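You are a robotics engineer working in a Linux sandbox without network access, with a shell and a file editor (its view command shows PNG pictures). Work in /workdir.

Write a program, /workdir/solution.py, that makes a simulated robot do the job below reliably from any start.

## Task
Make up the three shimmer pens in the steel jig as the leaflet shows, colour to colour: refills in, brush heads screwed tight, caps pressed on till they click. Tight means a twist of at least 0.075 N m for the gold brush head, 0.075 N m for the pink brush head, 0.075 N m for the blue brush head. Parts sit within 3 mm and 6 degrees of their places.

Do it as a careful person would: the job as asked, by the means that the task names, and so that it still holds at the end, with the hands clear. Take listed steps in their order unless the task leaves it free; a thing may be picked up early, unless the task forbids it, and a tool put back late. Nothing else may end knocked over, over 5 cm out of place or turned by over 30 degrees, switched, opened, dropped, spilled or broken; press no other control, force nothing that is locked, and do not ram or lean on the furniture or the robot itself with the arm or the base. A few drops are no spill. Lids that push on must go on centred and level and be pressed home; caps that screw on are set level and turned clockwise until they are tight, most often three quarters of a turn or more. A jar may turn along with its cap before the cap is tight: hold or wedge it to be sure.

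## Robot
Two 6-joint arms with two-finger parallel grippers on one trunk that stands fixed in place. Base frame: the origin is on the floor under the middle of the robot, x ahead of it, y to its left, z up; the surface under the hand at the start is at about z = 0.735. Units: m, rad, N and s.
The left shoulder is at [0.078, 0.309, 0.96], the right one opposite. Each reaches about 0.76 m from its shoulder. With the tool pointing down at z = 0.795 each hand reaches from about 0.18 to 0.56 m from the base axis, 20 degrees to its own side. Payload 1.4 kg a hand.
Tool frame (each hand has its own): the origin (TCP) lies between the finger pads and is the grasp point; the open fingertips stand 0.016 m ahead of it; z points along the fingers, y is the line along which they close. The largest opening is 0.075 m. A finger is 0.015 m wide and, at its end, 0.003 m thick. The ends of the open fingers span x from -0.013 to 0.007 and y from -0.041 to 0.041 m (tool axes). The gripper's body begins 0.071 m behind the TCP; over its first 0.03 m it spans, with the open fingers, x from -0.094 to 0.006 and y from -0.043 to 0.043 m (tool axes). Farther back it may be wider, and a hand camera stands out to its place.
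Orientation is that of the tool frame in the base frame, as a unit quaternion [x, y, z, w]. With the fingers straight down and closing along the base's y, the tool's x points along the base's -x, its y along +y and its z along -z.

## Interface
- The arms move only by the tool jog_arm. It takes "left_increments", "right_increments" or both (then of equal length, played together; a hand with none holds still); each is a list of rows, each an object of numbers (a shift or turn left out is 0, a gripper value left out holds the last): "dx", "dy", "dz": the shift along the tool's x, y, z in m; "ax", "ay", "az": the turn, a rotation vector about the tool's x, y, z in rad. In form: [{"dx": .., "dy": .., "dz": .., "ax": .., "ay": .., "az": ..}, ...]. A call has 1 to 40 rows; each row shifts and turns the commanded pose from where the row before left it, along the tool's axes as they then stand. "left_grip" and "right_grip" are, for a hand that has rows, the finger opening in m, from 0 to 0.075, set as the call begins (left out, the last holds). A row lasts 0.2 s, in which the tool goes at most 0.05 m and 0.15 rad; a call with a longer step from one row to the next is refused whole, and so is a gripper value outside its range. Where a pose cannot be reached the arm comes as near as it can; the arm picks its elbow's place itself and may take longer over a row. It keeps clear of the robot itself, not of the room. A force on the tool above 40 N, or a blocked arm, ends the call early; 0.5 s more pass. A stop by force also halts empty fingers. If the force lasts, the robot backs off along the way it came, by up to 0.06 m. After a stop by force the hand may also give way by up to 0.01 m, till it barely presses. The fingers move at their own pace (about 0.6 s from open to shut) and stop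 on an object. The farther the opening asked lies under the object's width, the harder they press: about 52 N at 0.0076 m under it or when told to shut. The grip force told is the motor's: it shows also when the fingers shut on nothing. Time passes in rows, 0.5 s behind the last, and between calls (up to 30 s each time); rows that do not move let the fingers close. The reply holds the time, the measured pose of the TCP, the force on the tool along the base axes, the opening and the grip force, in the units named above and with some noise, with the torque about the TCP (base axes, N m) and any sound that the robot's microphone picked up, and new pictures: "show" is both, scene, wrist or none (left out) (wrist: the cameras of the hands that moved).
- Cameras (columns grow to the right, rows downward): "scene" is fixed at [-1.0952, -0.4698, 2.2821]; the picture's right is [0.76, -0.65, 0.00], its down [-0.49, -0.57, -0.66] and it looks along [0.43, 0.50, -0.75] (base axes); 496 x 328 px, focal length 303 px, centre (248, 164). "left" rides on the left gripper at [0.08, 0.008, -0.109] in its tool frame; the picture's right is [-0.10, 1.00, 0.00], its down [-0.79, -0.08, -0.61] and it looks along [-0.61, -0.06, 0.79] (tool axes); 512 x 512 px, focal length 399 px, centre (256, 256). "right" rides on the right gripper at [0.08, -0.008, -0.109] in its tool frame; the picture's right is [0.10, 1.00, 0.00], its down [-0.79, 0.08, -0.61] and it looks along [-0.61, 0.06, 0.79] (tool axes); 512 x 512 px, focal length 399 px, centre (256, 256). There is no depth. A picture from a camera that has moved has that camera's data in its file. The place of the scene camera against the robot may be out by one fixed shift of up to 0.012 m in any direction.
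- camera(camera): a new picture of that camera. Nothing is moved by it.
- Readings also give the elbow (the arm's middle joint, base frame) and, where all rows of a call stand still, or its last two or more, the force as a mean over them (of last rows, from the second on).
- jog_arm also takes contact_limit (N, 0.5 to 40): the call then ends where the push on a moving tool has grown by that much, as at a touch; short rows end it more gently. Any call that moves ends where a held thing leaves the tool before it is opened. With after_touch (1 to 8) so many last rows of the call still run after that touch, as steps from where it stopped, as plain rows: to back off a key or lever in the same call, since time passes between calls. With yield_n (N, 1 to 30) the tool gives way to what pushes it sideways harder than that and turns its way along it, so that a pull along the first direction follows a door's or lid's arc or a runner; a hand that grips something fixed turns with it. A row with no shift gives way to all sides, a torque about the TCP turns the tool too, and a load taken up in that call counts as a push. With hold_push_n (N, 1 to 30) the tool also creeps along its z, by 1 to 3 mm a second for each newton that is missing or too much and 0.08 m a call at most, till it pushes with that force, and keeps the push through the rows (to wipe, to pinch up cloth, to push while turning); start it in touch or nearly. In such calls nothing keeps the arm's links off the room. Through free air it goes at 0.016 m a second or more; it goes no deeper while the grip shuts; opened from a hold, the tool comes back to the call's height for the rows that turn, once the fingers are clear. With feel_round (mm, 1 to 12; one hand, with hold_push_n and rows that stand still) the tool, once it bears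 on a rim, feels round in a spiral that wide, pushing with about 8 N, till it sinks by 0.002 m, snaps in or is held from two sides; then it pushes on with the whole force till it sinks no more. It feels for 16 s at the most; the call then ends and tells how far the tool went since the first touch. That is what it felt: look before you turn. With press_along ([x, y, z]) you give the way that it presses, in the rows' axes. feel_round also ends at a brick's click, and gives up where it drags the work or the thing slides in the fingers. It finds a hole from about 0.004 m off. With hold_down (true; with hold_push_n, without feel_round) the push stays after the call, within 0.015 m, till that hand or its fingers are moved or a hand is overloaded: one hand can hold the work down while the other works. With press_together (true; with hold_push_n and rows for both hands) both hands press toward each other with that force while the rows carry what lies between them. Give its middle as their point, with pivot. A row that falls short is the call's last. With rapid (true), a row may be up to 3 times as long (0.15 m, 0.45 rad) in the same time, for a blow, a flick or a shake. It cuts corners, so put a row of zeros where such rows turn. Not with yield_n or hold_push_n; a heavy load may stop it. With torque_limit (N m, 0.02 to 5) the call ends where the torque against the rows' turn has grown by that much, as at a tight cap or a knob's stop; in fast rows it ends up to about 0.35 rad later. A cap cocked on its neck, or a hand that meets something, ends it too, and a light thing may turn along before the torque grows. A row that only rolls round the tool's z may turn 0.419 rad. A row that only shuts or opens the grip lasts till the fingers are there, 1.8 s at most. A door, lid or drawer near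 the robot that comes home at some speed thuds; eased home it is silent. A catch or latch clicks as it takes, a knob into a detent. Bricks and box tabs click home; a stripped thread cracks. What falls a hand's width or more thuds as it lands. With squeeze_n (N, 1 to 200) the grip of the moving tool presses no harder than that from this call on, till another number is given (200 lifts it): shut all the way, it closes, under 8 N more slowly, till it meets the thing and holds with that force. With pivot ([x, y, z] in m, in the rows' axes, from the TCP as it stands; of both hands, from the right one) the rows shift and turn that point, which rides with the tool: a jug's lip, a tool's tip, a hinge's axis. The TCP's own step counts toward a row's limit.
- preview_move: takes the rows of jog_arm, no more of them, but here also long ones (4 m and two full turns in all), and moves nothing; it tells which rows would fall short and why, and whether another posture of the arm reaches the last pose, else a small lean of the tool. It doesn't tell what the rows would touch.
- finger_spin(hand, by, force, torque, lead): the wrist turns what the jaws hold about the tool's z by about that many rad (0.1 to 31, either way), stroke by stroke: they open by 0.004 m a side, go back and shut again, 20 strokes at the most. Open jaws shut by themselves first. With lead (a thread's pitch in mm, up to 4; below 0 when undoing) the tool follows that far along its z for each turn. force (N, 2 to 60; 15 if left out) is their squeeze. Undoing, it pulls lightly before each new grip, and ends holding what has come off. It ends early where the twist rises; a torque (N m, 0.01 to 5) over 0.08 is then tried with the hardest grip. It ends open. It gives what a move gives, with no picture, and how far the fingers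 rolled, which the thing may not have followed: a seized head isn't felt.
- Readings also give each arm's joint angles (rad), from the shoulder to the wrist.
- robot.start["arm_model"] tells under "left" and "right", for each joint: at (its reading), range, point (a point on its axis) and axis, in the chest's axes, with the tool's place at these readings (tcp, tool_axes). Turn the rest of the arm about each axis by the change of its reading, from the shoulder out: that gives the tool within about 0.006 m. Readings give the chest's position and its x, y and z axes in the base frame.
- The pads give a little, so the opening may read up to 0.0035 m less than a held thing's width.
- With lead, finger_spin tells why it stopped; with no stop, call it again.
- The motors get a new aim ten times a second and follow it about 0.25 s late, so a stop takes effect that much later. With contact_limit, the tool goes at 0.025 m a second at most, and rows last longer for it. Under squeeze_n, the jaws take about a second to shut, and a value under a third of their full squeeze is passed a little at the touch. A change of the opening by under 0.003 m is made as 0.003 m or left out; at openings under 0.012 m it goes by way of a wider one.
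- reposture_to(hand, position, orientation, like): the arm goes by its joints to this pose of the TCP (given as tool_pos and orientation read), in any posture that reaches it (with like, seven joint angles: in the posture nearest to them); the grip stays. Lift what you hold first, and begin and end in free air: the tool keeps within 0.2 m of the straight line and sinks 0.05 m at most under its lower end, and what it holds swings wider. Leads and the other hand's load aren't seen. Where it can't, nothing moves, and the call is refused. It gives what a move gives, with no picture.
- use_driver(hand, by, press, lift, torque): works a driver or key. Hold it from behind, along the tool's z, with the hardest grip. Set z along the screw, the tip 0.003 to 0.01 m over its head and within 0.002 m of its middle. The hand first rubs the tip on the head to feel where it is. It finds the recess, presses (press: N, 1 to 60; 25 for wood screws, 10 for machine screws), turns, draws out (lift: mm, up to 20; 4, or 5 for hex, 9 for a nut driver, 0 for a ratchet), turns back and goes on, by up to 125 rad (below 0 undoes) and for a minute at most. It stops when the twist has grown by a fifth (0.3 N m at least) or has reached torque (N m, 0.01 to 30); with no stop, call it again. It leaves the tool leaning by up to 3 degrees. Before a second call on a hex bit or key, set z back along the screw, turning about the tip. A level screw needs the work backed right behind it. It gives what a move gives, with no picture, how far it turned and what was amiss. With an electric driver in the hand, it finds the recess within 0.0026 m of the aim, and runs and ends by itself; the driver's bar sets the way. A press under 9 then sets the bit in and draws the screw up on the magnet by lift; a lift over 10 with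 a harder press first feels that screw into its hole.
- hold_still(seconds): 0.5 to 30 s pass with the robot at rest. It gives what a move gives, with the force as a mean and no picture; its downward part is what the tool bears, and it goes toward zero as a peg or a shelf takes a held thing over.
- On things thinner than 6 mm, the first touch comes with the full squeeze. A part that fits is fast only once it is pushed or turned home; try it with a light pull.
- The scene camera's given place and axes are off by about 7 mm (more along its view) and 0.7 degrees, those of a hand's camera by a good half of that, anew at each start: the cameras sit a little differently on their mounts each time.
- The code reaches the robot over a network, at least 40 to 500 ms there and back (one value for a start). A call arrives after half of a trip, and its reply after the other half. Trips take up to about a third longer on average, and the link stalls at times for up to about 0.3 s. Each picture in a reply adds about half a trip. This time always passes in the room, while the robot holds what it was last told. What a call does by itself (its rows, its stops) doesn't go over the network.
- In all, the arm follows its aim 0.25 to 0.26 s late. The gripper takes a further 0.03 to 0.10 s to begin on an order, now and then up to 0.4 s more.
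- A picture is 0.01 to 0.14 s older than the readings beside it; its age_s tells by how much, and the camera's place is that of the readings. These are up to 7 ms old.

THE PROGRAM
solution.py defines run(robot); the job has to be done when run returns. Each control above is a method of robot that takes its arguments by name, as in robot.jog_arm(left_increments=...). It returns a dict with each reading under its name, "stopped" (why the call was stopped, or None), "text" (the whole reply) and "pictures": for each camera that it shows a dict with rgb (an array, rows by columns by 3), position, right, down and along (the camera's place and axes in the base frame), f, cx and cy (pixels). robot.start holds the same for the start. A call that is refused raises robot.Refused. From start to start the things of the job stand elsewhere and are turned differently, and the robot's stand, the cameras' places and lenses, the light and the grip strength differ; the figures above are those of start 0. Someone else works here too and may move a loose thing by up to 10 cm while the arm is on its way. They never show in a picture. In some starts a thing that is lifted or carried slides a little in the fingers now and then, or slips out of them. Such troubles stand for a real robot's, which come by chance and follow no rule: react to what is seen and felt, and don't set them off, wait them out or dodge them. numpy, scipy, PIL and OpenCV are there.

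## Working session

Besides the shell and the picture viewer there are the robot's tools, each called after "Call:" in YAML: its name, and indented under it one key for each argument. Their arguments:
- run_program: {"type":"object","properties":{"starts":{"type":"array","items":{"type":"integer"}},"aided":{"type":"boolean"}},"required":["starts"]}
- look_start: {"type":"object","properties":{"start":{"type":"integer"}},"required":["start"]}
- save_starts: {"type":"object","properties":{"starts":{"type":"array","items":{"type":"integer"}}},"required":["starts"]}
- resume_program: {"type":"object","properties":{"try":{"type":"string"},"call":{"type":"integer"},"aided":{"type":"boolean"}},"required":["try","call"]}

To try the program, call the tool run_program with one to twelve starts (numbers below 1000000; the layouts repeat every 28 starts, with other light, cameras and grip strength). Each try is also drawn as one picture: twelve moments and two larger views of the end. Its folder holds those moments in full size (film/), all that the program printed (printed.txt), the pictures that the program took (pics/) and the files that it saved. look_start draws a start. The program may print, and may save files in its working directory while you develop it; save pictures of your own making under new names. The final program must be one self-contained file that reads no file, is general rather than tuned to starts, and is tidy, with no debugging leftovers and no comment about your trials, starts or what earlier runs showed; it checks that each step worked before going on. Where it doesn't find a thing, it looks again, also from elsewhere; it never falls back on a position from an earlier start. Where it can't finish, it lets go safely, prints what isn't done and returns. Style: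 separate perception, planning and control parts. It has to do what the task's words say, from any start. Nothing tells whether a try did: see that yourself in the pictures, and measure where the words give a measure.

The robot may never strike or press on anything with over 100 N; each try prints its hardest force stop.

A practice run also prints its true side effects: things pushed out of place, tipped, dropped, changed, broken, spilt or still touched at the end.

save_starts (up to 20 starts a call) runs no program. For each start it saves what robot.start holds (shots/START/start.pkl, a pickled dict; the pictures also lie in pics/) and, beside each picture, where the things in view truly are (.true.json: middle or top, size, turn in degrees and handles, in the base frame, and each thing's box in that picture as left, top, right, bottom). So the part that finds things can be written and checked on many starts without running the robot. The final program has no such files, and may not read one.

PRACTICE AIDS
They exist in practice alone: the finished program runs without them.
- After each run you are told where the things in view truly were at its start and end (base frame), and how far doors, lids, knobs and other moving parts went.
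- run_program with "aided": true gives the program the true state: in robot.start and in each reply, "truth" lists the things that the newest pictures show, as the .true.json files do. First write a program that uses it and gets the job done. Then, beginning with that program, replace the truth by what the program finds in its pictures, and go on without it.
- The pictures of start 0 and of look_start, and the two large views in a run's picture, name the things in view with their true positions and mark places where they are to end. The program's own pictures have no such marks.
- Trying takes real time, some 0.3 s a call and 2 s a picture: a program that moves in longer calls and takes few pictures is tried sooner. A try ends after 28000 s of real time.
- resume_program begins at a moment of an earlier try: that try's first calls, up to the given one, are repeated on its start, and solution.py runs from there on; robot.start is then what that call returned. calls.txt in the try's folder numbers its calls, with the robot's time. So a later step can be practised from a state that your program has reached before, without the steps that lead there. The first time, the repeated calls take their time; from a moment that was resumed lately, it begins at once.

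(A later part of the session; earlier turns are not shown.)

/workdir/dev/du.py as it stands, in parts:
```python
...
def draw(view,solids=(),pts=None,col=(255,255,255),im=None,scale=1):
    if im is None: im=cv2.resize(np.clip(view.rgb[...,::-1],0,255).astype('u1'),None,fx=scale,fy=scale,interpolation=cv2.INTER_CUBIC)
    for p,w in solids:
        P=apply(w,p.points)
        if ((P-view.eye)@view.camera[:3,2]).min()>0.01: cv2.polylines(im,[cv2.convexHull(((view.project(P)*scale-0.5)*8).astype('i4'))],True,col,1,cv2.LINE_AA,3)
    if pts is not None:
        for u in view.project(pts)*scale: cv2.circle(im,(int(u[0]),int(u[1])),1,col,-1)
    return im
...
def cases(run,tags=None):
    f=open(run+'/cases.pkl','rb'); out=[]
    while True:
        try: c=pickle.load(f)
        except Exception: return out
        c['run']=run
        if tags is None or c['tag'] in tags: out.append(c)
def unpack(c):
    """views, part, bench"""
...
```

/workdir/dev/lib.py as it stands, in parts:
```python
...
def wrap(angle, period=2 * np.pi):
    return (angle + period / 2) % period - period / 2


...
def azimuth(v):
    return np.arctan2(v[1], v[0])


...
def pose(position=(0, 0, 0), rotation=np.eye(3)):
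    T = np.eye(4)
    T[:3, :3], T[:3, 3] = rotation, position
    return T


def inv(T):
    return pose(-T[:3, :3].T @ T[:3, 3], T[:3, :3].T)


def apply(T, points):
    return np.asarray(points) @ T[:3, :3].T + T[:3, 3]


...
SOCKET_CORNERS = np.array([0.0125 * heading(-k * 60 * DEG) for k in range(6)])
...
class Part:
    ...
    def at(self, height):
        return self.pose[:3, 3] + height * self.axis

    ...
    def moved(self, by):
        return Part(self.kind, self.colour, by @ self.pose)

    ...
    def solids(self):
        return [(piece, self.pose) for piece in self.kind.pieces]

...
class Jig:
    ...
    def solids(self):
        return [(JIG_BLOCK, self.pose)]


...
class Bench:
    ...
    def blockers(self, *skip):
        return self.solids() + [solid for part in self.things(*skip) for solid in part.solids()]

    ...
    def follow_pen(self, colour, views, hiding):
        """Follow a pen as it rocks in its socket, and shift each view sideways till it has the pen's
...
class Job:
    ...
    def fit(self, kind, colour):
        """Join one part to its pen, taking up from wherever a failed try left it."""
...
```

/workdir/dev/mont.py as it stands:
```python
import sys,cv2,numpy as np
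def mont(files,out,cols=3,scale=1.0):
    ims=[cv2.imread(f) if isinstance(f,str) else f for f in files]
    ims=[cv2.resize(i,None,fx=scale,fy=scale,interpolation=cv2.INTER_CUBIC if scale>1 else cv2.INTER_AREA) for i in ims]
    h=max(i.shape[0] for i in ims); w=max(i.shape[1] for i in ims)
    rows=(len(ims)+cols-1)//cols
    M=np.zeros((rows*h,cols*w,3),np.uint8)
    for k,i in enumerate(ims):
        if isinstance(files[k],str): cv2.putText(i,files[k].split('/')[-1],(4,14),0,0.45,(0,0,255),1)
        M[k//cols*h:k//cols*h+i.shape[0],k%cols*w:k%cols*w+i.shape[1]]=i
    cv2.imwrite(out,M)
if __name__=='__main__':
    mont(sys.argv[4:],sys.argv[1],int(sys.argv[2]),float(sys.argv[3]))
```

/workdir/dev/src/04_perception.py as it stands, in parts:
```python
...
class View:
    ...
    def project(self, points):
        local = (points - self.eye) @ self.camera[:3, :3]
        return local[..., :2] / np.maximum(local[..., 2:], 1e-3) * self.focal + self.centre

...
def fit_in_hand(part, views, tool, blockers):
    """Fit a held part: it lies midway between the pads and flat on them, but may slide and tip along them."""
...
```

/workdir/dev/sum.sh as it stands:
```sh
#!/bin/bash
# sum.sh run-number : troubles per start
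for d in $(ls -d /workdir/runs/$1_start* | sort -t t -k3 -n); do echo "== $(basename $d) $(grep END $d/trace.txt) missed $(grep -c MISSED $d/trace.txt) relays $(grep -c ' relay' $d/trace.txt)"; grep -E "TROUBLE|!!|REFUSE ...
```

Call:
run_program:
  starts: [4,10,12,13,14,15,16,17,18,19]

```text
start 4: the program ran to its end; ended at 2212 s after 1597 calls; force stops 0; side effects: none; picture: runs/032_start4/film.png
truly, at the start (base frame, m): gold pen barrel middle [0.47, 0.25, 0.783], turned -90.0 degrees; pink pen barrel middle [0.47, 0.195, 0.783], turned -90.0 degrees; blue pen barrel middle [0.47, 0.305, 0.783], turned -90.0 degrees; gold brush head middle [0.354, -0.222, 0.743], turned 34.0 degrees; gold pen cap middle [0.541, -0.106, 0.751], turned 140.0 degrees; pink brush head middle [0.358, -0.115, 0.743], turned -128.0 degrees; pink pen cap middle [0.65, -0.284, 0.752], turned -70.0 degrees; blue brush head middle [0.511, -0.23, 0.752], turned 170.0 degrees; blue pen cap middle [0.575, -0.286, 0.752], turned -98.0 degrees; steel pen jig middle [0.505, 0.03, 0.756], turned -90.0 degrees; green project board middle [0.555, 0.03, 0.749], turned -90.0 degrees
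truly, at the end (base frame, m): blue pen barrel middle [0.505, -0.03, 0.791], turned -153.0 degrees; gold pen cap middle [0.505, 0.09, 0.87], turned 104.0 degrees; pink pen cap middle [0.505, 0.03, 0.87], turned -164.0 degrees; blue brush head middle [0.505, -0.03, 0.856], turned -138.0 degrees; blue pen cap middle [0.505, -0.03, 0.87], turned 167.0 degrees; steel pen jig middle [0.505, 0.03, 0.756], turned -90.0 degrees; green project board middle [0.555, 0.03, 0.749], turned -90.0 degrees
All three pens are made up: refills in, heads tight, caps clicked.

start 10: the program ran to its end; ended at 1964 s after 1293 calls; force stops 0; side effects: none; picture: runs/032_start10/film.png
truly, at the start (base frame, m): gold pen barrel middle [0.47, 0.1, 0.783], turned -90.0 degrees; pink pen barrel middle [0.47, 0.045, 0.783], turned -90.0 degrees; blue pen barrel middle [0.47, 0.155, 0.783], turned -90.0 degrees; blue shimmer refill middle [0.57, 0.1, 0.783], turned -90.0 degrees; gold brush head middle [0.343, -0.307, 0.743], turned 28.0 degrees; gold pen cap middle [0.619, -0.28, 0.752], turned -148.0 degrees; pink brush head middle [0.4, -0.252, 0.752], turned -127.0 degrees; pink pen cap middle [0.521, -0.289, 0.752], turned -22.0 degrees; blue brush head middle [0.463, -0.44, 0.752], turned -76.0 degrees; blue pen cap middle [0.662, -0.369, 0.752], turned 56.0 degrees; steel pen jig middle [0.505, -0.12, 0.756], turned -90.0 degrees; green project board middle [0.555, -0.12, 0.749], turned -90.0 degrees
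truly, at the end (base frame, m): pink pen barrel middle [0.505, -0.12, 0.791], turned -94.0 degrees; blue pen barrel middle [0.505, -0.18, 0.791], turned -155.0 degrees; gold brush head middle [0.505, -0.06, 0.856], turned -120.0 degrees; gold pen cap middle [0.505, -0.06, 0.87], turned -136.0 degrees; pink brush head middle [0.505, -0.12, 0.856], turned -147.0 degrees; pink pen cap middle [0.505, -0.12, 0.87], turned -173.0 degrees; blue brush head middle [0.505, -0.18, 0.856], turned -158.0 degrees; blue pen cap middle [0.505, -0.18, 0.87], turned -91.0 degrees; steel pen jig middle [0.505, -0.12, 0.756], turned -90.0 degrees; green project board middle [0.555, -0.12, 0.749], turned -90.0 degrees
All three pens are made up: refills in, heads tight, caps clicked.

start 12: the program ran to its end; ended at 2131 s after 1360 calls; force stops 0; side effects: none; picture: runs/032_start12/film.png
truly, at the start (base frame, m): gold pen barrel middle [0.47, 0.15, 0.783], turned -90.0 degrees; pink pen barrel middle [0.47, 0.095, 0.783], turned -90.0 degrees; blue pen barrel middle [0.47, 0.205, 0.783], turned -90.0 degrees; gold brush head middle [0.45, -0.348, 0.751], turned 135.0 degrees; gold pen cap middle [0.569, -0.43, 0.749], turned -101.0 degrees; pink brush head middle [0.349, -0.163, 0.743], turned -19.0 degrees; pink pen cap middle [0.627, -0.406, 0.752], turned -91.0 degrees; blue brush head middle [0.547, -0.285, 0.752], turned 71.0 degrees; blue pen cap middle [0.642, -0.282, 0.752], turned 131.0 degrees; steel pen jig middle [0.505, -0.07, 0.756], turned -90.0 degrees; green project board middle [0.555, -0.07, 0.749], turned -90.0 degrees
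truly, at the end (base frame, m): blue pen barrel middle [0.505, -0.13, 0.791], turned -153.0 degrees; gold pen cap middle [0.505, -0.011, 0.87], turned -165.0 degrees; pink brush head middle [0.505, -0.071, 0.856], turned 102.0 degrees; pink pen cap middle [0.505, -0.071, 0.87], turned -109.0 degrees; blue brush head middle [0.505, -0.13, 0.856], turned -148.0 degrees; blue pen cap middle [0.505, -0.13, 0.87], turned -117.0 degrees; steel pen jig middle [0.505, -0.07, 0.756], turned -90.0 degrees; green project board middle [0.555, -0.07, 0.749], turned -90.0 degrees
All three pens are made up: refills in, heads tight, caps clicked.

start 13: the program ran to its end; ended at 2490 s after 1567 calls; force stops 0; side effects: none; picture: runs/032_start13/film.png
truly, at the start (base frame, m): pink pen barrel middle [0.47, 0.245, 0.783], turned -90.0 degrees; pink shimmer refill middle [0.57, 0.355, 0.783], turned -90.0 degrees; gold brush head middle [0.324, -0.218, 0.743], turned -113.0 degrees; pink pen cap middle [0.583, -0.303, 0.746], turned -69.0 degrees; blue brush head middle [0.533, -0.286, 0.744], turned -137.0 degrees; blue pen cap middle [0.603, -0.039, 0.752], turned 13.0 degrees; blue t-shirt middle [0.391, -0.656, 0.765], its own corners (two of the hem, then the upper outer ends) [[0.359, -0.668, 0.744], [0.385, -0.674, 0.736], [0.449, -0.743, 0.736], [0.364, -0.557, 0.737]], the middle of its top edge [0.435, -0.64, 0.737], 21% lying open
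truly, at the end (base frame, m): pink pen barrel middle [0.505, 0.08, 0.791], turned -92.0 degrees; blue pen barrel middle [0.505, 0.02, 0.791], turned -154.0 degrees; gold brush head middle [0.505, 0.14, 0.856], turned -39.0 degrees; pink brush head middle [0.505, 0.08, 0.856], turned -162.0 degrees; pink pen cap middle [0.505, 0.08, 0.87], turned 19.0 degrees; blue brush head middle [0.505, 0.02, 0.856], turned -137.0 degrees; blue pen cap middle [0.505, 0.02, 0.87], turned -84.0 degrees; steel pen jig middle [0.505, 0.08, 0.756], turned -90.0 degrees; green project board middle [0.555, 0.08, 0.749], turned -90.0 degrees; blue t-shirt middle [0.391, -0.656, 0.765], its own corners (two of the hem, then the upper outer ends) [[0.359, -0.668, 0.744], [0.385, -0.674, 0.736], [0.449, -0.743, 0.736], [0.364, -0.557, 0.737]], the middle of its top edge [0.435, -0.64, 0.737], 21% lying open
All three pens are made up: refills in, heads tight, caps clicked.

start 14: the program ran to its end; ended at 240 s after 162 calls; force stops 0; side effects: pen blue barrel is still touched; picture: runs/032_start14/film.png
truly, at the start (base frame, m): gold shimmer refill middle [0.57, 0.245, 0.783], turned -90.0 degrees; pink shimmer refill middle [0.57, 0.355, 0.783], turned -90.0 degrees; blue pen barrel middle [0.47, 0.355, 0.783], turned -90.0 degrees; gold brush head middle [0.39, -0.135, 0.751], turned 144.0 degrees; gold pen cap middle [0.646, -0.066, 0.751], turned 129.0 degrees; pink brush head middle [0.486, -0.041, 0.752], turned 138.0 degrees; blue brush head middle [0.438, -0.223, 0.752], turned 171.0 degrees; blue pen cap middle [0.577, -0.306, 0.746], turned 65.0 degrees; steel pen jig middle [0.505, 0.08, 0.756], turned -90.0 degrees; green project board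 middle [0.555, 0.08, 0.749], turned -90.0 degrees
truly, at the end (base frame, m): blue pen barrel middle [0.367, 0.272, 0.979], turned -70.0 degrees; gold brush head middle [0.39, -0.135, 0.751], turned 144.0 degrees; gold pen cap middle [0.646, -0.066, 0.751], turned 129.0 degrees; pink brush head middle [0.486, -0.041, 0.752], turned 138.0 degrees; pink pen cap middle [0.659, -0.236, 0.752], turned -6.0 degrees; blue brush head middle [0.438, -0.223, 0.752], turned 171.0 degrees; blue pen cap middle [0.577, -0.306, 0.746], turned 65.0 degrees; steel pen jig middle [0.505, 0.08, 0.756], turned -90.0 degrees; green project board middle [0.555, 0.08, 0.749], turned -90.0 degrees
Cannot go on: there is no room to lay the blue barrel down.
While clearing up: there is no room to lay the blue barrel down.
Not done: the gold barrel (not reached).
Not done: the gold refill (not reached).
Not done: the gold brush head (not reached).
Not done: the gold cap (not reached).
Not done: the pink barrel (not reached).
Not done: the pink refill (not reached).
Not done: the pink brush head (not reached).
Not done: the pink cap (not reached).
Not done: the blue barrel (the blue barrel is not to be made out in the fingers).
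Not done: the blue refill (not reached).
Not done: the blue brush head (not reached).
Not done: the blue cap (not reached).

start 15: the program ran to its end; ended at 2496 s after 1423 calls; force stops 0; side effects: none; picture: runs/032_start15/film.png
truly, at the start (base frame, m): gold pen barrel middle [0.47, 0.3, 0.783], turned -90.0 degrees; pink pen barrel middle [0.47, 0.245, 0.783], turned -90.0 degrees; pink shimmer refill middle [0.57, 0.355, 0.783], turned -90.0 degrees; blue pen barrel middle [0.47, 0.355, 0.783], turned -90.0 degrees; blue brush head middle [0.419, -0.264, 0.752], turned -102.0 degrees; blue t-shirt middle [0.391, -0.656, 0.765], its own corners (two of the hem, then the upper outer ends) [[0.359, -0.668, 0.744], [0.385, -0.675, 0.736], [0.449, -0.743, 0.736], [0.364, -0.557, 0.737]], the middle of its top edge [0.435, -0.64, 0.737], 21% lying open
truly, at the end (base frame, m): pink pen barrel middle [0.505, 0.08, 0.791], turned -154.0 degrees; blue pen barrel middle [0.505, 0.019, 0.791], turned -152.0 degrees; pink brush head middle [0.505, 0.08, 0.856], turned -139.0 degrees; pink pen cap middle [0.505, 0.08, 0.87], turned -162.0 degrees; blue brush head middle [0.505, 0.019, 0.856], turned -128.0 degrees; blue pen cap middle [0.505, 0.019, 0.87], turned -126.0 degrees; steel pen jig middle [0.505, 0.08, 0.756], turned -90.0 degrees; green project board middle [0.555, 0.08, 0.749], turned -90.0 degrees; blue t-shirt middle [0.391, -0.656, 0.765], its own corners (two of the hem, then the upper outer ends) [[0.359, -0.668, 0.744], [0.385, -0.675, 0.736], [0.449, -0.743, 0.736], [0.364, -0.557, 0.737]], the middle of its top edge [0.435, -0.64, 0.737], 21% lying open
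All three pens are made up: refills in, heads tight, caps clicked.

start 16: the program ran to its end; ended at 2277 s after 1482 calls; force stops 0; side effects: none; picture: runs/032_start16/film.png
truly, at the start (base frame, m): gold pen barrel middle [0.47, 0.3, 0.783], turned -90.0 degrees; pink pen barrel middle [0.47, 0.245, 0.783], turned -90.0 degrees; pink shimmer refill middle [0.57, 0.355, 0.783], turned -90.0 degrees; blue pen barrel middle [0.47, 0.355, 0.783], turned -90.0 degrees; gold brush head middle [0.526, -0.164, 0.752], turned 54.0 degrees; pink pen cap middle [0.613, -0.103, 0.752], turned -8.0 degrees; blue brush head middle [0.376, -0.195, 0.745], turned 117.0 degrees; blue t-shirt middle [0.391, -0.656, 0.765], its own corners (two of the hem, then the upper outer ends) [[0.359, -0.668, 0.744], [0.385, -0.674, 0.736], [0.449, -0.743, 0.736], [0.364, -0.557, 0.737]], the middle of its top edge [0.435, -0.64, 0.737], 21% lying open
truly, at the end (base frame, m): pink pen barrel middle [0.505, 0.08, 0.791], turned -93.0 degrees; blue pen barrel middle [0.505, 0.02, 0.791], turned -153.0 degrees; pink brush head middle [0.505, 0.08, 0.856], turned -136.0 degrees; pink pen cap middle [0.505, 0.08, 0.87], turned -132.0 degrees; blue brush head middle [0.505, 0.02, 0.856], turned 165.0 degrees; blue pen cap middle [0.505, 0.02, 0.87], turned 136.0 degrees; steel pen jig middle [0.505, 0.08, 0.756], turned -90.0 degrees; green project board middle [0.555, 0.08, 0.749], turned -90.0 degrees; blue t-shirt middle [0.391, -0.656, 0.765], its own corners (two of the hem, then the upper outer ends) [[0.359, -0.668, 0.744], [0.385, -0.674, 0.736], [0.449, -0.743, 0.736], [0.364, -0.557, 0.737]], the middle of its top edge [0.435, -0.64, 0.737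], 21% lying open
All three pens are made up: refills in, heads tight, caps clicked.

start 17: the program ran to its end; ended at 2168 s after 1517 calls; force stops 0; side effects: none; picture: runs/032_start17/film.png
truly, at the start (base frame, m): gold pen barrel middle [0.47, 0.2, 0.783], turned -90.0 degrees; pink pen barrel middle [0.47, 0.145, 0.783], turned -90.0 degrees; gold brush head middle [0.556, -0.314, 0.752], turned -81.0 degrees; gold pen cap middle [0.591, -0.289, 0.752], turned -117.0 degrees; pink brush head middle [0.5, -0.177, 0.752], turned -151.0 degrees; pink pen cap middle [0.546, -0.145, 0.752], turned 139.0 degrees; blue pen cap middle [0.589, -0.378, 0.746], turned -6.0 degrees; blue t-shirt middle [0.391, -0.756, 0.765], its own corners (two of the hem, then the upper outer ends) [[0.359, -0.768, 0.744], [0.385, -0.775, 0.736], [0.449, -0.843, 0.736], [0.364, -0.657, 0.737]], the middle of its top edge [0.435, -0.74, 0.737], 21% lying open
truly, at the end (base frame, m): pink pen barrel middle [0.505, -0.02, 0.791], turned -152.0 degrees; blue pen barrel middle [0.505, -0.08, 0.791], turned -154.0 degrees; gold pen cap middle [0.505, 0.04, 0.87], turned 136.0 degrees; pink brush head middle [0.505, -0.02, 0.856], turned -136.0 degrees; pink pen cap middle [0.505, -0.02, 0.87], turned -135.0 degrees; blue brush head middle [0.505, -0.08, 0.856], turned -166.0 degrees; blue pen cap middle [0.505, -0.08, 0.87], turned -167.0 degrees; steel pen jig middle [0.505, -0.02, 0.756], turned -90.0 degrees; green project board middle [0.555, -0.02, 0.749], turned -90.0 degrees
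All three pens are made up: refills in, heads tight, caps clicked.

start 18: the program ran to its end; ended at 2233 s after 1506 calls; force stops 0; side effects: none; picture: runs/032_start18/film.png
truly, at the start (base frame, m): gold pen barrel middle [0.47, 0.3, 0.783], turned -90.0 degrees; pink pen barrel middle [0.47, 0.245, 0.783], turned -90.0 degrees; pink shimmer refill middle [0.57, 0.355, 0.783], turned -90.0 degrees; blue pen barrel middle [0.47, 0.355, 0.783], turned -90.0 degrees; gold pen cap middle [0.649, -0.035, 0.752], turned 98.0 degrees; pink brush head middle [0.443, -0.036, 0.752], turned -167.0 degrees; pink pen cap middle [0.612, -0.057, 0.752], turned 89.0 degrees; blue brush head middle [0.423, -0.171, 0.752], turned -136.0 degrees; blue pen cap middle [0.634, -0.168, 0.752], turned 0.0 degrees; steel pen jig middle [0.505, 0.08, 0.756], turned -90.0 degrees; green project board middle [0.555, 0.08, 0.749], turned -90.0 degrees
truly, at the end (base frame, m): pink pen barrel middle [0.504, 0.08, 0.791], turned -91.0 degrees; blue pen barrel middle [0.505, 0.02, 0.791], turned -153.0 degrees; gold pen cap middle [0.505, 0.14, 0.87], turned -133.0 degrees; pink brush head middle [0.504, 0.08, 0.856], turned -137.0 degrees; pink pen cap middle [0.504, 0.08, 0.87], turned -103.0 degrees; blue brush head middle [0.505, 0.02, 0.856], turned -128.0 degrees; blue pen cap middle [0.505, 0.02, 0.87], turned -128.0 degrees; steel pen jig middle [0.505, 0.08, 0.756], turned -90.0 degrees; green project board middle [0.555, 0.08, 0.749], turned -90.0 degrees; blue t-shirt middle [0.391, -0.656, 0.765], its own corners (two of the hem, then the upper outer ends) [[0.359, -0.668, 0.744], [0.385, -0.675, 0.736], [0.449, -0.743, 0.736], [0.364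, -0.557, 0.737]], the middle of its top edge [0.435, -0.64, 0.737], 21% lying open
All three pens are made up: refills in, heads tight, caps clicked.

start 19: the program ran to its end; ended at 2035 s after 1334 calls; force stops 0; side effects: none; picture: runs/032_start19/film.png
truly, at the start (base frame, m): gold pen barrel middle [0.47, 0.25, 0.783], turned -90.0 degrees; pink pen barrel middle [0.47, 0.195, 0.783], turned -90.0 degrees; pink shimmer refill middle [0.57, 0.305, 0.783], turned -90.0 degrees; blue pen barrel middle [0.47, 0.305, 0.783], turned -90.0 degrees; gold brush head middle [0.345, -0.232, 0.743], turned -8.0 degrees; gold pen cap middle [0.554, -0.091, 0.751], turned -169.0 degrees; pink brush head middle [0.4, -0.081, 0.752], turned 142.0 degrees; blue brush head middle [0.434, -0.178, 0.752], turned -104.0 degrees; blue pen cap middle [0.66, -0.227, 0.752], turned -73.0 degrees; steel pen jig middle [0.505, 0.03, 0.756], turned -90.0 degrees; green project board middle [0.555, 0.03, 0.749], turned -90.0 degrees
truly, at the end (base frame, m): pink pen barrel middle [0.505, 0.03, 0.791], turned -93.0 degrees; blue pen barrel middle [0.505, -0.03, 0.791], turned -154.0 degrees; gold brush head middle [0.505, 0.09, 0.856], turned -161.0 degrees; gold pen cap middle [0.505, 0.09, 0.87], turned -133.0 degrees; pink brush head middle [0.505, 0.03, 0.856], turned -138.0 degrees; pink pen cap middle [0.505, 0.03, 0.87], turned -164.0 degrees; blue brush head middle [0.505, -0.03, 0.856], turned -137.0 degrees; blue pen cap middle [0.505, -0.03, 0.87], turned -130.0 degrees; steel pen jig middle [0.505, 0.03, 0.756], turned -90.0 degrees; green project board middle [0.555, 0.03, 0.749], turned -90.0 degrees; blue t-shirt middle [0.391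, -0.706, 0.765], its own corners (two of the hem, then the upper outer ends) [[0.359, -0.718, 0.744], [0.385, -0.724, 0.736], [0.45, -0.793, 0.736], [0.364, -0.607, 0.737]], the middle of its top edge [0.435, -0.69, 0.737], 21% lying open
All three pens are made up: refills in, heads tight, caps clicked.
```

```bash
cd /workdir && git init -q . 2>/dev/null; mkdir -p dev/bak && cp -r dev/src dev/bak/src_032; rm -rf .git; dev/sum.sh 032 | cut -c1-140; tail -22 runs/032_start14/trace.txt | cut -c1-220; ls runs/032_start14 | grep snap
```

```text
== 032_start4 1597 2212 END wall 1356 cpu 146 missed 4 relays 4
   1180  cap gold the gold cap is no longer where it was
== 032_start10 1293 1964 END wall 1184 cpu 126 missed 0 relays 4
   152  barrel blue the blue barrel will not go down
== 032_start12 1360 2130 END wall 1257 cpu 126 missed 1 relays 4
== 032_start13 1567 2490 END wall 1383 cpu 138 missed 0 relays 5
   998  brush head blue the place of the blue pen is not as it was x2
   1151  cap gold the gold cap is no longer where it was
== 032_start14  162  240 END wall 205 cpu 42 missed 0 relays 0
   112  barrel blue the blue barrel is not to be made out in the fingers x5
== 032_start15 1423 2496 END wall 1423 cpu 141 missed 1 relays 5
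   271  barrel gold the gold barrel will not go down
== 032_start16 1482 2277 END wall 1380 cpu 142 missed 0 relays 5
   1356  cap blue no hand can take the blue cap where it is
== 032_start17 1517 2168 END wall 1389 cpu 155 missed 6 relays 5
   384  barrel gold the gold barrel does not find its way in
   1394  cap blue the blue cap is no longer where it was
== 032_start18 1506 2233 END wall 1333 cpu 142 missed 2 relays 6
== 032_start19 1334 2035 END wall 1202 cpu 134 missed 2 relays 3
  92  114 options gold [[(0.82, [455.0, 310.0]), (0.39, [374.0, -140.0])], [(0.8, [555.0, 255.0])]]
  92  114 options pink [[(0.82, [455.0, 255.0])], [(0.84, [555.0, 365.0]), (0.37, [472.0, -59.0])]]
  92  114 options blue [[(0.74, [453.0, 365.0])], [(0.68, [556.0, 310.0])]]
  92  114 options gold [[(0.83, [376.0, -124.0]), (0.43, [391.0, -109.0])], [(0.62, [632.0, -56.0]), (0.59, [380.0, -120.0]), (0.43, [383.0, -116.0])]]
  92  114 options pink [[(0.91, [471.0, -31.0]), (0.5, [640.0, -218.0])], [(0.86, [644.0, -225.0]), (0.46, [466.0, -35.0]), (0.43, [461.0, -43.0])]]
  92  114 options blue [[(0.84, [425.0, -211.0]), (0.47, [429.0, -194.0])], [(0.81, [563.0, -296.0]), (0.64, [424.0, -205.0]), (0.39, [575.0, -302.0]), (0.37, [413.0, -194.0])]]
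  92  114 CHECKPOINT survey wall 133 cpu 32
  92  114 direct blue barrel left [453.47 364.58 783.47] [ 0.01 -0.    1.  ] cost 0.35 lean 20 open 0.036 
  96  135  pre True support 0.86 presence 0.95 [   0.76    0.81    0.09   -2.79    2.3  -399.79]
 101  141  settled [-0.14 -0.03  0.22 15.84  5.91 -1.8 ]
 102  144  width 0.0201
 112  161   sight pen ['0.93', '0.93/171 d0.19[ 0.01  0.01 -0.01]', '0.91/60 d0.15[-0.07  0.    0.01]'] part 0.51 159 [  0.75  -0.95   0.08 -10.5    3.19   0.15]
 112  161 TROUBLE barrel blue the blue barrel is not to be made out in the fingers
 123  178   sight pen ['0.93', '0.94/190 d0.19[ 0.01  0.   -0.  ]', '0.89/66 d0.15[-0.09 -0.01 -0.01]'] part 0.48 151 [ 0.81 -0.83  0.42 -2.28  7.82  0.02]
 123  178 TROUBLE barrel blue the blue barrel is not to be made out in the fingers
 134  194   sight pen ['0.92', '0.93/184 d0.19[ 0.01  0.   -0.  ]', '0.89/72 d0.15[-0.1  -0.   -0.01]'] part 0.50 155 [ 0.27 -0.79  0.65 -1.42 14.05  0.03]
 134  194 TROUBLE barrel blue the blue barrel is not to be made out in the fingers
 145  211   sight pen ['0.91', '0.93/190 d0.19[ 0.01  0.   -0.01]', '0.88/67 d0.15[-0.07  0.    0.01]'] part 0.50 155 [ 0.41 -0.71  0.2  -2.82 10.29  0.07]
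 145  211 TROUBLE barrel blue the blue barrel is not to be made out in the fingers
 156  228   sight pen ['0.93', '0.94/190 d0.19[ 0.01  0.   -0.01]', '0.91/70 d0.14[-0.09  0.    0.01]'] part 0.52 163 [ 0.84 -0.83  0.56 -2.89  5.81  0.05]
 156  228 TROUBLE barrel blue the blue barrel is not to be made out in the fingers
 162  240 END wall 205 cpu 42
snap0096_001.jpg
snap0112_002.jpg
snap0112_003.jpg
snap0123_004.jpg
snap0123_005.jpg
snap0134_006.jpg
snap0134_007.jpg
snap0145_008.jpg
snap0145_009.jpg
snap0156_010.jpg
snap0156_011.jpg
```

```bash
cd /workdir && python3 dev/mont.py /tmp/v.jpg 3 1.0 runs/032_start14/snap0096_001.jpg runs/032_start14/snap0112_002.jpg runs/032_start14/snap0112_003.jpg; grep -h -E " pre .*| width" runs/032_start*/trace.txt | grep -A1 -E "support" | paste - - | head -0; for d in runs/032_start*; do grep -A3 "direct .* barrel" $d/trace.txt | grep -E "pre|width|direct" | awk '/direct/{printf "%s lean %s ",$4,$(NF-2)} /pre/{printf "sup %s spin %s ",$6,$NF} /width/{printf "w %s | ",$4}'; echo $d; done
```

```text
blue lean 49 sup 0.95 spin 32.32] w 0.0175 | pink lean 40 sup 0.92 spin 10.93] w 0.0176 | gold lean 30 sup 0.92 spin -21.95] w 0.0176 | runs/032_start10
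blue lean 45 sup 0.92 spin -0.17] w 0.0174 | pink lean 35 sup 0.86 spin 48.68] w 0.0178 | gold lean 30 sup 0.89 spin -35.08] w 0.0178 | runs/032_start12
blue lean 26 sup 0.92 spin -63.52] w 0.0176 | pink lean 15 sup 0.88 spin -71.73] w 0.0176 | gold lean 10 sup 0.91 spin -0.26] w 0.0176 | runs/032_start13
blue lean 20 sup 0.86 spin -399.79] w 0.0201 | runs/032_start14
blue lean 21 sup 0.88 spin -94.71] w 0.0192 | pink lean 15 sup 0.81 spin -52.39] w 0.0176 | gold lean 10 sup 0.86 spin ] w 0.0176 | runs/032_start15
blue lean 25 sup 0.94 spin ] w 0.0176 | pink lean 15 sup 0.90 spin -37.44] w 0.0178 | gold lean 10 sup 0.90 spin -43.59] w 0.0177 | runs/032_start16
blue lean 35 sup 0.95 spin ] w 0.0177 | pink lean 25 sup 0.94 spin ] w 0.0177 | gold lean 20 sup 0.90 spin -6.67] w 0.0177 | runs/032_start17
blue lean 21 sup 0.82 spin -334.92] w 0.0194 | pink lean 15 sup 0.88 spin ] w 0.0179 | gold lean 10 sup 0.90 spin -39.98] w 0.0179 | runs/032_start18
blue lean 31 sup 0.97 spin -85.56] w 0.0173 | pink lean 20 sup 0.87 spin -30.32] w 0.0177 | gold lean 15 sup 0.88 spin -34.12] w 0.0177 | runs/032_start19
blue lean 25 sup 0.95 spin -75.13] w 0.0177 | pink lean 20 sup 0.90 spin ] w 0.0177 | gold lean 10 sup 0.86 spin -3.45] w 0.0177 | runs/032_start4
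```

View /tmp/v.jpg

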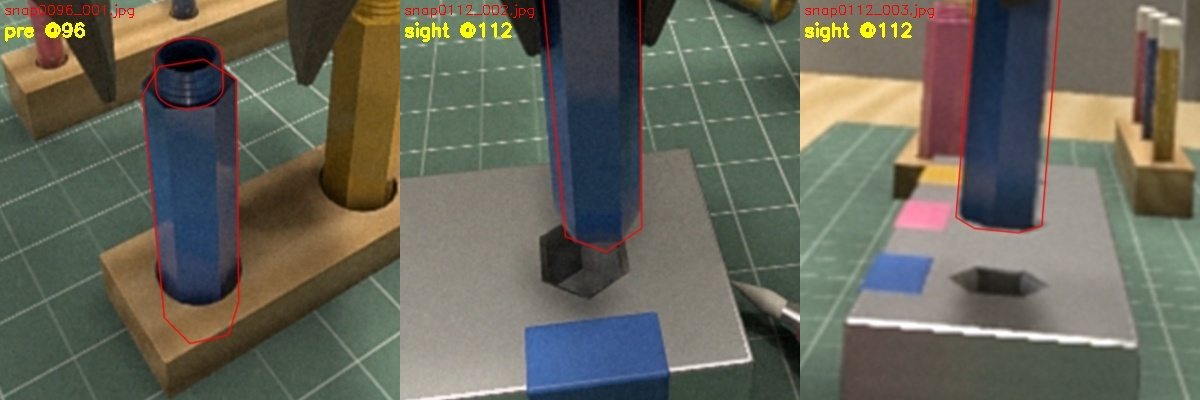

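```bash
cd /workdir && show(){ echo "=== $1 $2"; awk -v a=$2 -v b=$3 '$1>=a && $1<=b' runs/032_start$1/trace.txt | grep -v options | cut -c1-${4:-175}; }; show 10 120 185; show 15 240 290; show 17 255 400 | grep -v "sight pen"
```

```text
=== 10 120
 128  164   sight pen ['0.92', '0.83/55 d0.16[ 0.01 -0.    0.01]', '0.96/120 d0.19[-0.1   0.09 -0.01]'] part 0.91 294 [-0.    0.08 -0.12  2.89  0.78  0.02]
 128  164    gap [-2.32 -3.11 -0.    0.   -0.   -0.6 ] height 2.7
 136  173   sight pen ['0.90', '0.84/56 d0.15[0.01 0.   0.01]', '0.93/116 d0.20[-0.1   0.09 -0.01]'] part 0.92 295 [ 0.04 -0.01  0.05 -0.65 -0.72  0.01]
 136  173    gap [ 0.03 -0.47  0.56  0.   -1.84 -0.  ] height 1.4
 144  182   sight pen ['0.92', '0.86/72 d0.14[ 0.01 -0.   -0.  ]', '0.95/119 d0.20[-0.11  0.11 -0.01]'] part 0.91 242 [ 0.    0.03 -0.13  0.73 -0.1   0.01]
 144  182    dipped [-0.25  0.64 -4.37]
 144  182   lowered, over release by 14.1
 146  186   lowered, over release by 2.2
 148  189   lowered, over release by 1.9
 150  192   lowered, over release by 1.3
 152  195 TROUBLE barrel blue the blue barrel will not go down
 165  214   sight pen ['0.95', '1.00/15 d0.19[0.09 0.02 0.03]', '0.95/119 d0.19[-0.09  0.09 -0.01]'] part 0.91 294 [ 0.08 -0.04  0.3  -1.38 -1.79 -0.01]
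 178  232   sight pen ['0.95', '0.96/53 d0.16[ 0.02 -0.    0.01]', '0.94/117 d0.19[-0.11  0.1  -0.02]'] part 0.90 295 [ 0.22 -0.45 -0.23 -7.36 -3.37  0.05]
 178  232    gap [-0.16  0.28 -0.37  0.13 -0.   -0.  ] height 4.9
 182  235   sight pen ['0.88', '0.80/73 d0.14[ 0.01 -0.01 -0.01]', '0.94/117 d0.19[-0.08  0.08 -0.01]'] part 0.90 238 [ 0.04 -0.02 -0.12  0.51 -0.5   0.01]
 182  235    dipped [-0.36  0.32 -5.75]
 182  235   lowered, over release by 12.8
 184  240   lowered, over release by -0.1
=== 15 240
 247  370   sight pen ['0.97', '0.97/195 d0.13[-0.01  0.    0.01]', '0.98/62 d0.34[ 0.08 -0.04 -0.01]'] part 0.75 205 [  4.24  -0.02   0.91  -2.06 -56.18  -0.53]
 247  370    gap [-3.49  0.41 -0.32 -0.   56.22  0.  ] height 4.8
 255  379   sight pen ['0.97', '0.96/196 d0.12[-0.02  0.01  0.01]', '1.00/63 d0.34[ 0.09 -0.05 -0.  ]'] part 0.68 169 [-0.11  0.13 -0.11  4.13  4.49  0.08]
 255  379    gap [ 0.13  0.4  -0.   -0.   34.22  0.  ] height 2.9
 263  388   sight pen ['0.96', '0.95/167 d0.11[-0.01  0.    0.  ]', '1.00/57 d0.33[ 0.1  -0.04  0.01]'] part 0.75 152 [  0.29  -0.08   0.89  -1.64 -12.47  -0.16]
 263  388    dipped [-1.07  0.05 -3.82]
 263  388   lowered, over release by 14.7
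 265  394   lowered, over release by 1.2
 267  398   lowered, over release by 1.1
 269  401   lowered, over release by 1.0
 271  404 TROUBLE barrel gold the gold barrel will not go down
 284  432   sight pen ['0.98', '1.00/117 d0.11[-0.   -0.01  0.01]', '0.96/99 d0.35[-0.04  0.09 -0.01]'] part 0.80 172 [ 0.73  1.1  -4.11 14.05 -7.9  -0.3 ]
 290  439   sight pen ['0.99', '1.00/116 d0.11[-0. -0.  0.]', '0.97/100 d0.36[-0.03  0.06  0.  ]'] part 0.81 174 [-0.12 -0.03 -0.11 -1.58  3.3   0.07]
 290  439    gap [-0.05 -0.84 -0.   -2.96  0.   -0.  ] height 4.0
=== 17 255
 261  328    gap [ 0.65 -1.32  0.47  0.46  0.   -2.89] height 1.5
 264  329    gap [  1.03  -0.37   1.88   5.1    0.   -15.97] height 0.1
 267  331    gap [ 0.67 -0.79  2.42  3.32  1.28 -7.61] height -0.4
 275  337    gap [ 0.74  0.11  0.79  7.65  0.48 -2.  ] height 1.2
 278  339    gap [ 0.63 -0.    0.67  8.23  0.   -2.19] height 1.3
 281  341    gap [ 0.4  -0.15  0.52  7.83  0.59 -2.34] height 1.5
 285  344    dipped [-0.27  0.22 -1.56]
 285  344    MISSED
 295  353    gap [ 0.14 -0.62 -0.    0.   -0.   -0.  ] height 3.1
 298  354    gap [ 0.61 -0.54 -0.4   0.    0.   -1.48] height 4.9
 301  356    gap [ 0.63 -0.52 -1.75  0.   -0.   -1.27] height 6.3
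 304  358    gap [ 1.27 -0.79 -1.61  0.   -0.   -1.25] height 6.1
 307  359    gap [ 1.69 -0.9  -0.    0.   -0.   -1.19] height 2.5
 310  361    gap [ 1.28 -0.62  0.57  0.   -0.   -1.13] height 1.4
 313  363    gap [ 0.91 -0.28  0.49  0.   -0.   -1.14] height 1.5
 316  364    gap [ 0.9  -0.38  1.67  0.   -0.   -1.09] height 0.3
 319  366    gap [ 0.86 -0.32  0.96  0.   -0.   -1.09] height 1.0
 322  368    gap [ 0.91 -0.29  0.3   0.   -0.   -1.02] height 1.7
 325  369    gap [ 0.75 -0.33  1.83  0.   -0.   -1.1 ] height 0.2
 328  371    gap [ 1.57 -0.76  2.13  0.    0.   -1.  ] height -0.1
 338  380    dipped [-0.58 -0.04 -2.01]
 338  380    MISSED
 350  393    gap [-0.01  0.01  0.84  0.    0.   -5.36] height 1.2
 354  396    dipped [-0.34 -0.11 -1.89]
 354  396    MISSED
 362  404    gap [ 0.41  0.15  0.02  0.   -0.   -0.  ] height 2.0
 366  406    dipped [-0.25  0.33 -1.85]
 366  406    MISSED
 378  419    gap [ 0.02 -0.59  1.34 -0.    0.   -0.  ] height 0.7
 382  422    dipped [-0.51 -0.16 -1.03]
 382  422    MISSED
 384  424 TROUBLE barrel gold the gold barrel does not find its way in
```

```bash
cd /workdir/dev && export OMP_NUM_THREADS=1 && cat > t46.py <<'E'
# t46.py RUN CALL... : crops of sight cases with model overlay (part red, pen/jig rim cyan)
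from du import *
run=sys.argv[1]; calls=list(map(int,sys.argv[2:])); tiles=[]
for c in cases(run,('sight','search','rest','onpen','take')):
    if c['call'] not in calls: continue
    views,part,b=unpack(c)
    try:
        if c['tag']!='take': b.follow_pen(part.colour,views,part.solids())
    except Trouble as t: print(t)
    print(c['call'],getattr(b,'note_',''))
    if c['tag'] in ('sight','search'):
        tool=views[0].camera@inv(views[0].meta['mount']); t0=views[0].meta['camera0']@inv(views[0].meta['mount'])
        part=part.moved(tool@inv(t0)); fit=fit_in_hand(part,views,tool,b.blockers()); part.pose=fit.pose; print('  part',fit.support,fit.count,'axis',part.axis*1e3,'spin',wrap(azimuth(part.pose[:3,0])-azimuth(b.jig.pose[:3,0]),np.pi/3)*1e3)
    pen=b.pens.get(part.colour)
    for v in views:
        centre=part.at(0.004) if c['tag']!='take' else part.middle
        sc=float(np.clip(np.linalg.norm(v.eye-centre)/0.045,2,6)); 
        for over in (0,1):
            im=draw(v,part.solids() if over else [],col=(0,0,255),scale=sc)
            if over and pen: draw(v,pen.solids(),col=(255,255,0),im=im,scale=sc)
            if over and not pen: cv2.polylines(im,[((v.project(apply(b.jig.pose,SOCKET_CORNERS+b.jig.sockets[part.colour]*Y))*sc-0.5)*8).astype('i4')],True,(255,255,0),1,cv2.LINE_AA,3)
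            im=cv2.getRectSubPix(im,(380,380),tuple(map(float,v.project(centre)*sc)))
            if v.camera[2,1]>0: im=im[::-1,::-1].copy()
            cv2.putText(im,'%d %s'%(c['call'],v.side),(4,20),0,0.6,(0,255,255),2); tiles.append(im)
while len(tiles)%4: tiles.append(0*tiles[0])
cv2.imwrite('/tmp/v.jpg',np.vstack([np.hstack(tiles[i:i+4]) for i in range(0,len(tiles),4)]))
E
python3 t46.py ../runs/032_start17 354 366; awk '$1>=384 && $1<=430' ../runs/032_start17/trace.txt | cut -c1-180;  awk '$1>=225 && $1<=258' ../runs/032_start17/trace.txt | cut -c1-180
```

```text
354 ['1.00', '0.99/189 d0.13[ 0. -0.  0.]', '1.00/110 d0.22[ 0.04 -0.01  0.  ]']
  part 0.7883817427385892 190 axis [ -8.1   10.15 999.92] spin 23.82602613808271
366 ['1.00', '0.99/190 d0.13[-0.01  0.    0.01]', '1.00/110 d0.22[ 0.05 -0.02  0.  ]']
  part 0.7773109243697479 185 axis [  6.97   0.14 999.98] spin 12.019324952802446
 384  424 TROUBLE barrel gold the gold barrel does not find its way in
 397  441   sight pen ['0.99', '0.99/188 d0.19[-0.    0.    0.02]', '0.99/116 d0.22[-0.   -0.   -0.01]'] part 0.81 228 [-0.07  0.11 -7.03  2.76 -0.2   0.09]
 406  449   sight pen ['0.99', '0.98/184 d0.19[-0.01  0.01  0.01]', '1.00/116 d0.21[ 0.03 -0.01 -0.01]'] part 0.81 218 [-0.09  0.05  0.08  1.28  2.89  0.01]
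 406  449    gap [-0.36 -1.11 -0.   -0.    0.   -0.  ] height 3.5
 409  451   sight pen ['0.99', '0.99/190 d0.19[-0.01 -0.    0.02]', '0.99/115 d0.21[ 0.03 -0.02 -0.01]'] part 0.82 221 [ 0.01  0.02 -0.01  0.43 -0.3   0.02]
 409  451    gap [ 0.1   0.27 -0.    0.   -0.   -0.  ] height 3.5
 413  454   sight pen ['1.00', '0.99/187 d0.13[-0.  0. -0.]', '1.00/116 d0.21[ 0.04 -0.01  0.  ]'] part 0.84 189 [ 0.26 -0.08  0.28 -1.27 -3.78 -0.06]
 413  454    dipped [-0.4   0.08 -3.4 ]
 413  454   lowered, over release by 15.1
 415  459   lowered, over release by -1.4
 420  463  rest ['1.00', '0.99/182 d0.20[ 0.   -0.01 -0.  ]', '1.00/115 d0.21[ 0.02 -0.01  0.  ]'] 0.87 191 [ 0.7  -0.15  0.3 ] [-0. -0.  1.]
 420  463 CHECKPOINT rrel_gold wall 429 cpu 62
 420  463 direct blue refill left [575.61 209.63 783.25] [-0.02  0.01  1.  ] cost 0.70 lean 39 open 0.026 
 427  474  pre True support 0.93 presence 0.97 [ 0.72 -0.05  0.04  1.35 -0.48  0.03]
 233  300   sight pen ['0.99', '0.98/179 d0.19[-0.01  0.    0.01]', '1.00/114 d0.22[ 0.02 -0.01 -0.01]'] part 0.91 260 [  0.29  -0.03   0.38  -0.8  -10.33  -0.07]
 243  310   sight pen ['1.00', '0.99/189 d0.19[-0.   -0.    0.02]', '1.00/113 d0.23[ 0.   -0.01 -0.02]'] part 0.89 253 [ 0.03  0.06 -0.14  1.33  0.37 -0.08]
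 243  310    gap [-0.05  0.25 -0.    0.   -0.   -1.11] height 3.7
 249  315   sight pen ['1.00', '0.99/187 d0.14[ 0.   -0.01 -0.02]', '1.00/113 d0.22[ 0.05 -0.02  0.01]'] part 0.85 206 [-0.24  0.08  1.68  0.33  8.69  0.04]
 249  315    dipped [-0.29 -0.04 -1.81]
 249  315    MISSED
```

View /tmp/v.jpg

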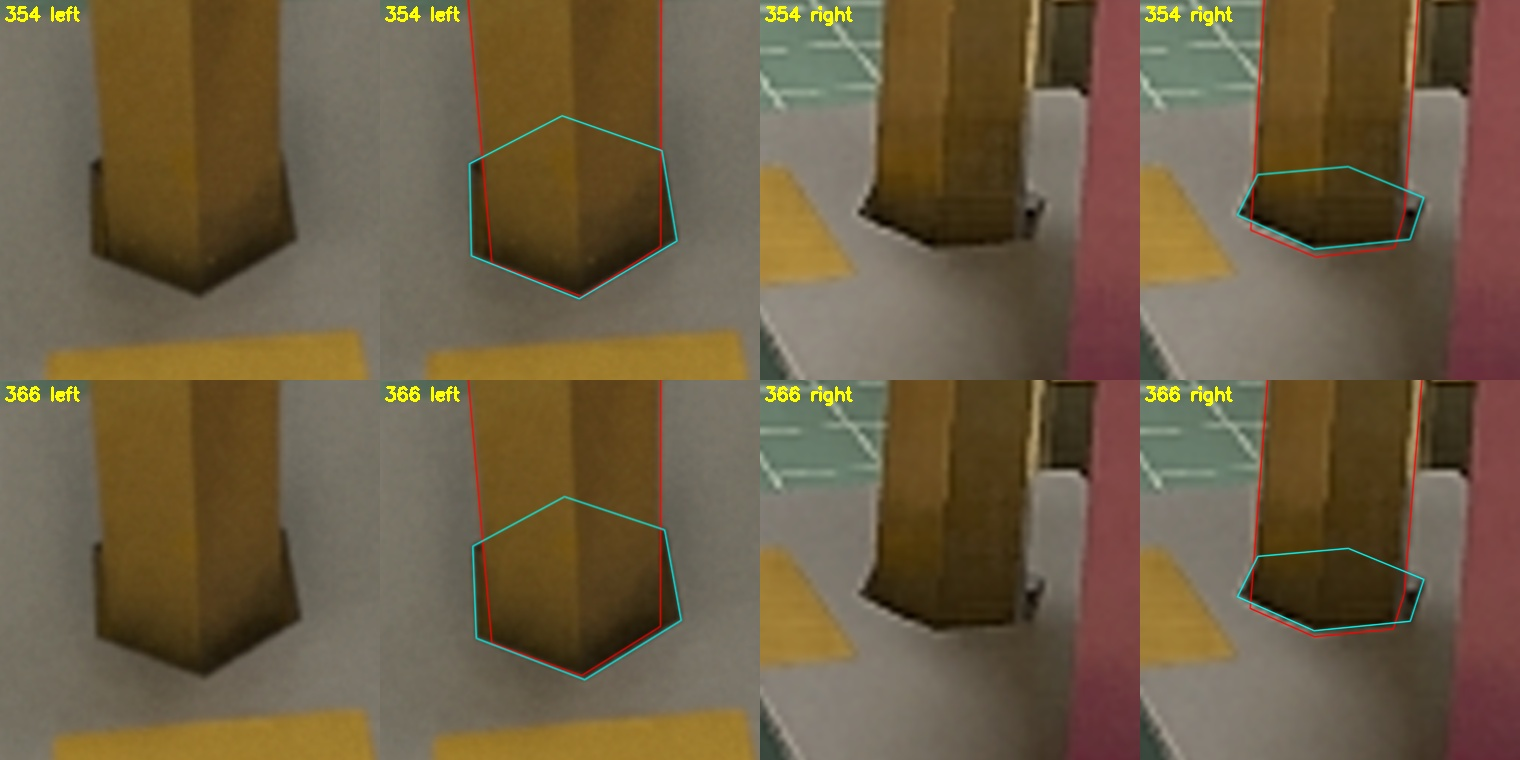

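```bash
cd /workdir && show(){ echo "=== $1 $2"; awk -v a=$2 -v b=$3 '$1>=a && $1<=b' runs/032_start$1/trace.txt | grep -v options | cut -c1-${4:-190}; }; show 13 975 1030; show 13 1135 1175; show 4 1165 1200; show 17 1380 1415; show 16 1340 1400; grep -B2 MISSED runs/032_start{4,12,15,18,19}/trace.txt | grep dipped | cut -c1-100
```

```text
=== 13 975
 983 1624   stroke idle 0.12 twist 0.17 turned 840
 995 1652   stroke idle 0.12 twist 0.20 turned 960
 998 1655 TROUBLE brush head blue the place of the blue pen is not as it was
1024 1688  rest ['0.92', '0.93/54 d0.35[-0.02 -0.03 -0.02]', '0.90/46 d0.28[ 0.01  0.03 -0.03]'] 0.86 212 [ 0.09 -0.16 -4.82] [-0. -0.  1.]
1024 1688  work left lean 26 sweep 120
1028 1696  on pen True ['0.97', '0.95/58 d0.15[-0.   -0.01 -0.01]'] 0.79 height 76.8
=== 13 1135
1136 1898  on pen True ['1.00', '1.00/20 d0.15[-0.03  0.    0.  ]'] 0.78 height 76.4
1136 1898 CHECKPOINT head_blue wall 1071 cpu 100
1147 1914 relay gold cap right [ 664.65 -224.26  751.98] [-0.99 -0.08 -0.06] cost 0.45 lean -58 open 0.039 [ 423.5 -240.5  752. ]
1151 1921  pre True support 0.14 presence 0.00 [-5.63  0.31 -0.02 -0.01  0.13 14.48]
1151 1921 TROUBLE cap gold the gold cap is no longer where it was
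1175 1952 relay gold cap right [ 603.58 -128.01  752.16] [ 0.59  0.81 -0.  ] cost 0.38 lean 122 open 0.039 [ 423.5 -240.5  752. ]
=== 4 1165
1165 1648   stroke idle 0.09 twist 0.23 turned 960
1168 1651  on pen True ['0.98', '0.98/55 d0.21[-0.05 -0.04 -0.03]'] 0.79 height 75.7
1168 1651 CHECKPOINT head_blue wall 1029 cpu 105
1176 1665 relay gold cap right [ 526.15 -106.28  751.5 ] [-0.65 -0.76 -0.01] cost 0.24 lean -67 open 0.039 [ 403.5 -280.5  752. ]
1180 1674  pre True support 0.27 presence 0.00 [-2.39  2.66 -0.01 -0.1   0.07 -8.36]
1180 1674 TROUBLE cap gold the gold cap is no longer where it was
=== 17 1380
1382 1989  on pen True ['0.90', '0.90/85 d0.19[-0.03  0.02 -0.02]'] 0.99 height 98.3
1382 1989 CHECKPOINT cap_pink wall 1289 cpu 143
1390 2000 relay blue cap right [ 605.39 -369.71  745.93] [-0.99  0.11  0.  ] cost 1.88 lean -12 open 0.066 [ 423.5 -320.5  752. ]
1394 2008  pre True support 0.64 presence 0.89 [-5.56  0.62  0.   -0.   -0.05  2.27]
1394 2008 TROUBLE cap blue the blue cap is no longer where it was
1402 2018 relay blue cap right [ 594.17 -368.48  745.97] [ 0.99 -0.11 -0.01] cost 1.81 lean 172 open 0.066 [ 423.5 -320.5  752. ]
1406 2027  pre True support 0.95 presence 0.66 [ 0.09 -0.09 -0.   -0.06 -0.16  0.87]
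1414 2036  settled [-0.28  2.19 -3.5  17.9   2.55  3.65]
1415 2039  width 0.0455
=== 16 1340
1340 2087 !! jog_arm snap None
1340 2087   pressed 14 [-1.1, 1.2, 10.8] 2
1345 2092  on pen True ['0.88', '0.87/71 d0.19[0.02 0.   0.02]'] 0.99 height 98.4
1345 2092 CHECKPOINT cap_pink wall 1282 cpu 132
1356 2107 TROUBLE cap blue no hand can take the blue cap where it is
1364 2118 relay blue cap right [657.23 -71.63 751.52] [ 0.58 -0.82 -0.02] cost 1.09 lean -136 open 0.061 [ 423.5 -240.5  752. ]
1368 2123  pre True support 0.92 presence 0.85 [-0.47 -0.07 -0.01 -0.02  0.02 20.08]
1378 2136  settled [  1.02   2.72   2.31 -12.75 -10.75 -12.13]
1379 2139  width 0.0427
runs/032_start4/trace.txt- 893 1278    dipped [ 0.66 -0.29 -0.73]
runs/032_start4/trace.txt- 940 1313    dipped [-0.52 -0.34 -1.3 ]
runs/032_start4/trace.txt- 973 1338    dipped [ 0.83  0.32 -0.22]
runs/032_start4/trace.txt-1010 1366    dipped [ 0.41  0.45 -1.68]
runs/032_start12/trace.txt- 911 1428    dipped [-0.35  0.3  -1.51]
runs/032_start15/trace.txt- 127  192    dipped [-1.42  1.32 -1.77]
runs/032_start18/trace.txt- 510  664    dipped [-0.48 -0.05 -1.4 ]
runs/032_start18/trace.txt- 760 1068    dipped [-0.3  -0.52  1.74]
runs/032_start19/trace.txt- 875 1356    dipped [-0.48 -0.15 -2.37]
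runs/032_start19/trace.txt- 901 1375    dipped [-0.49 -0.3  -1.54]
```

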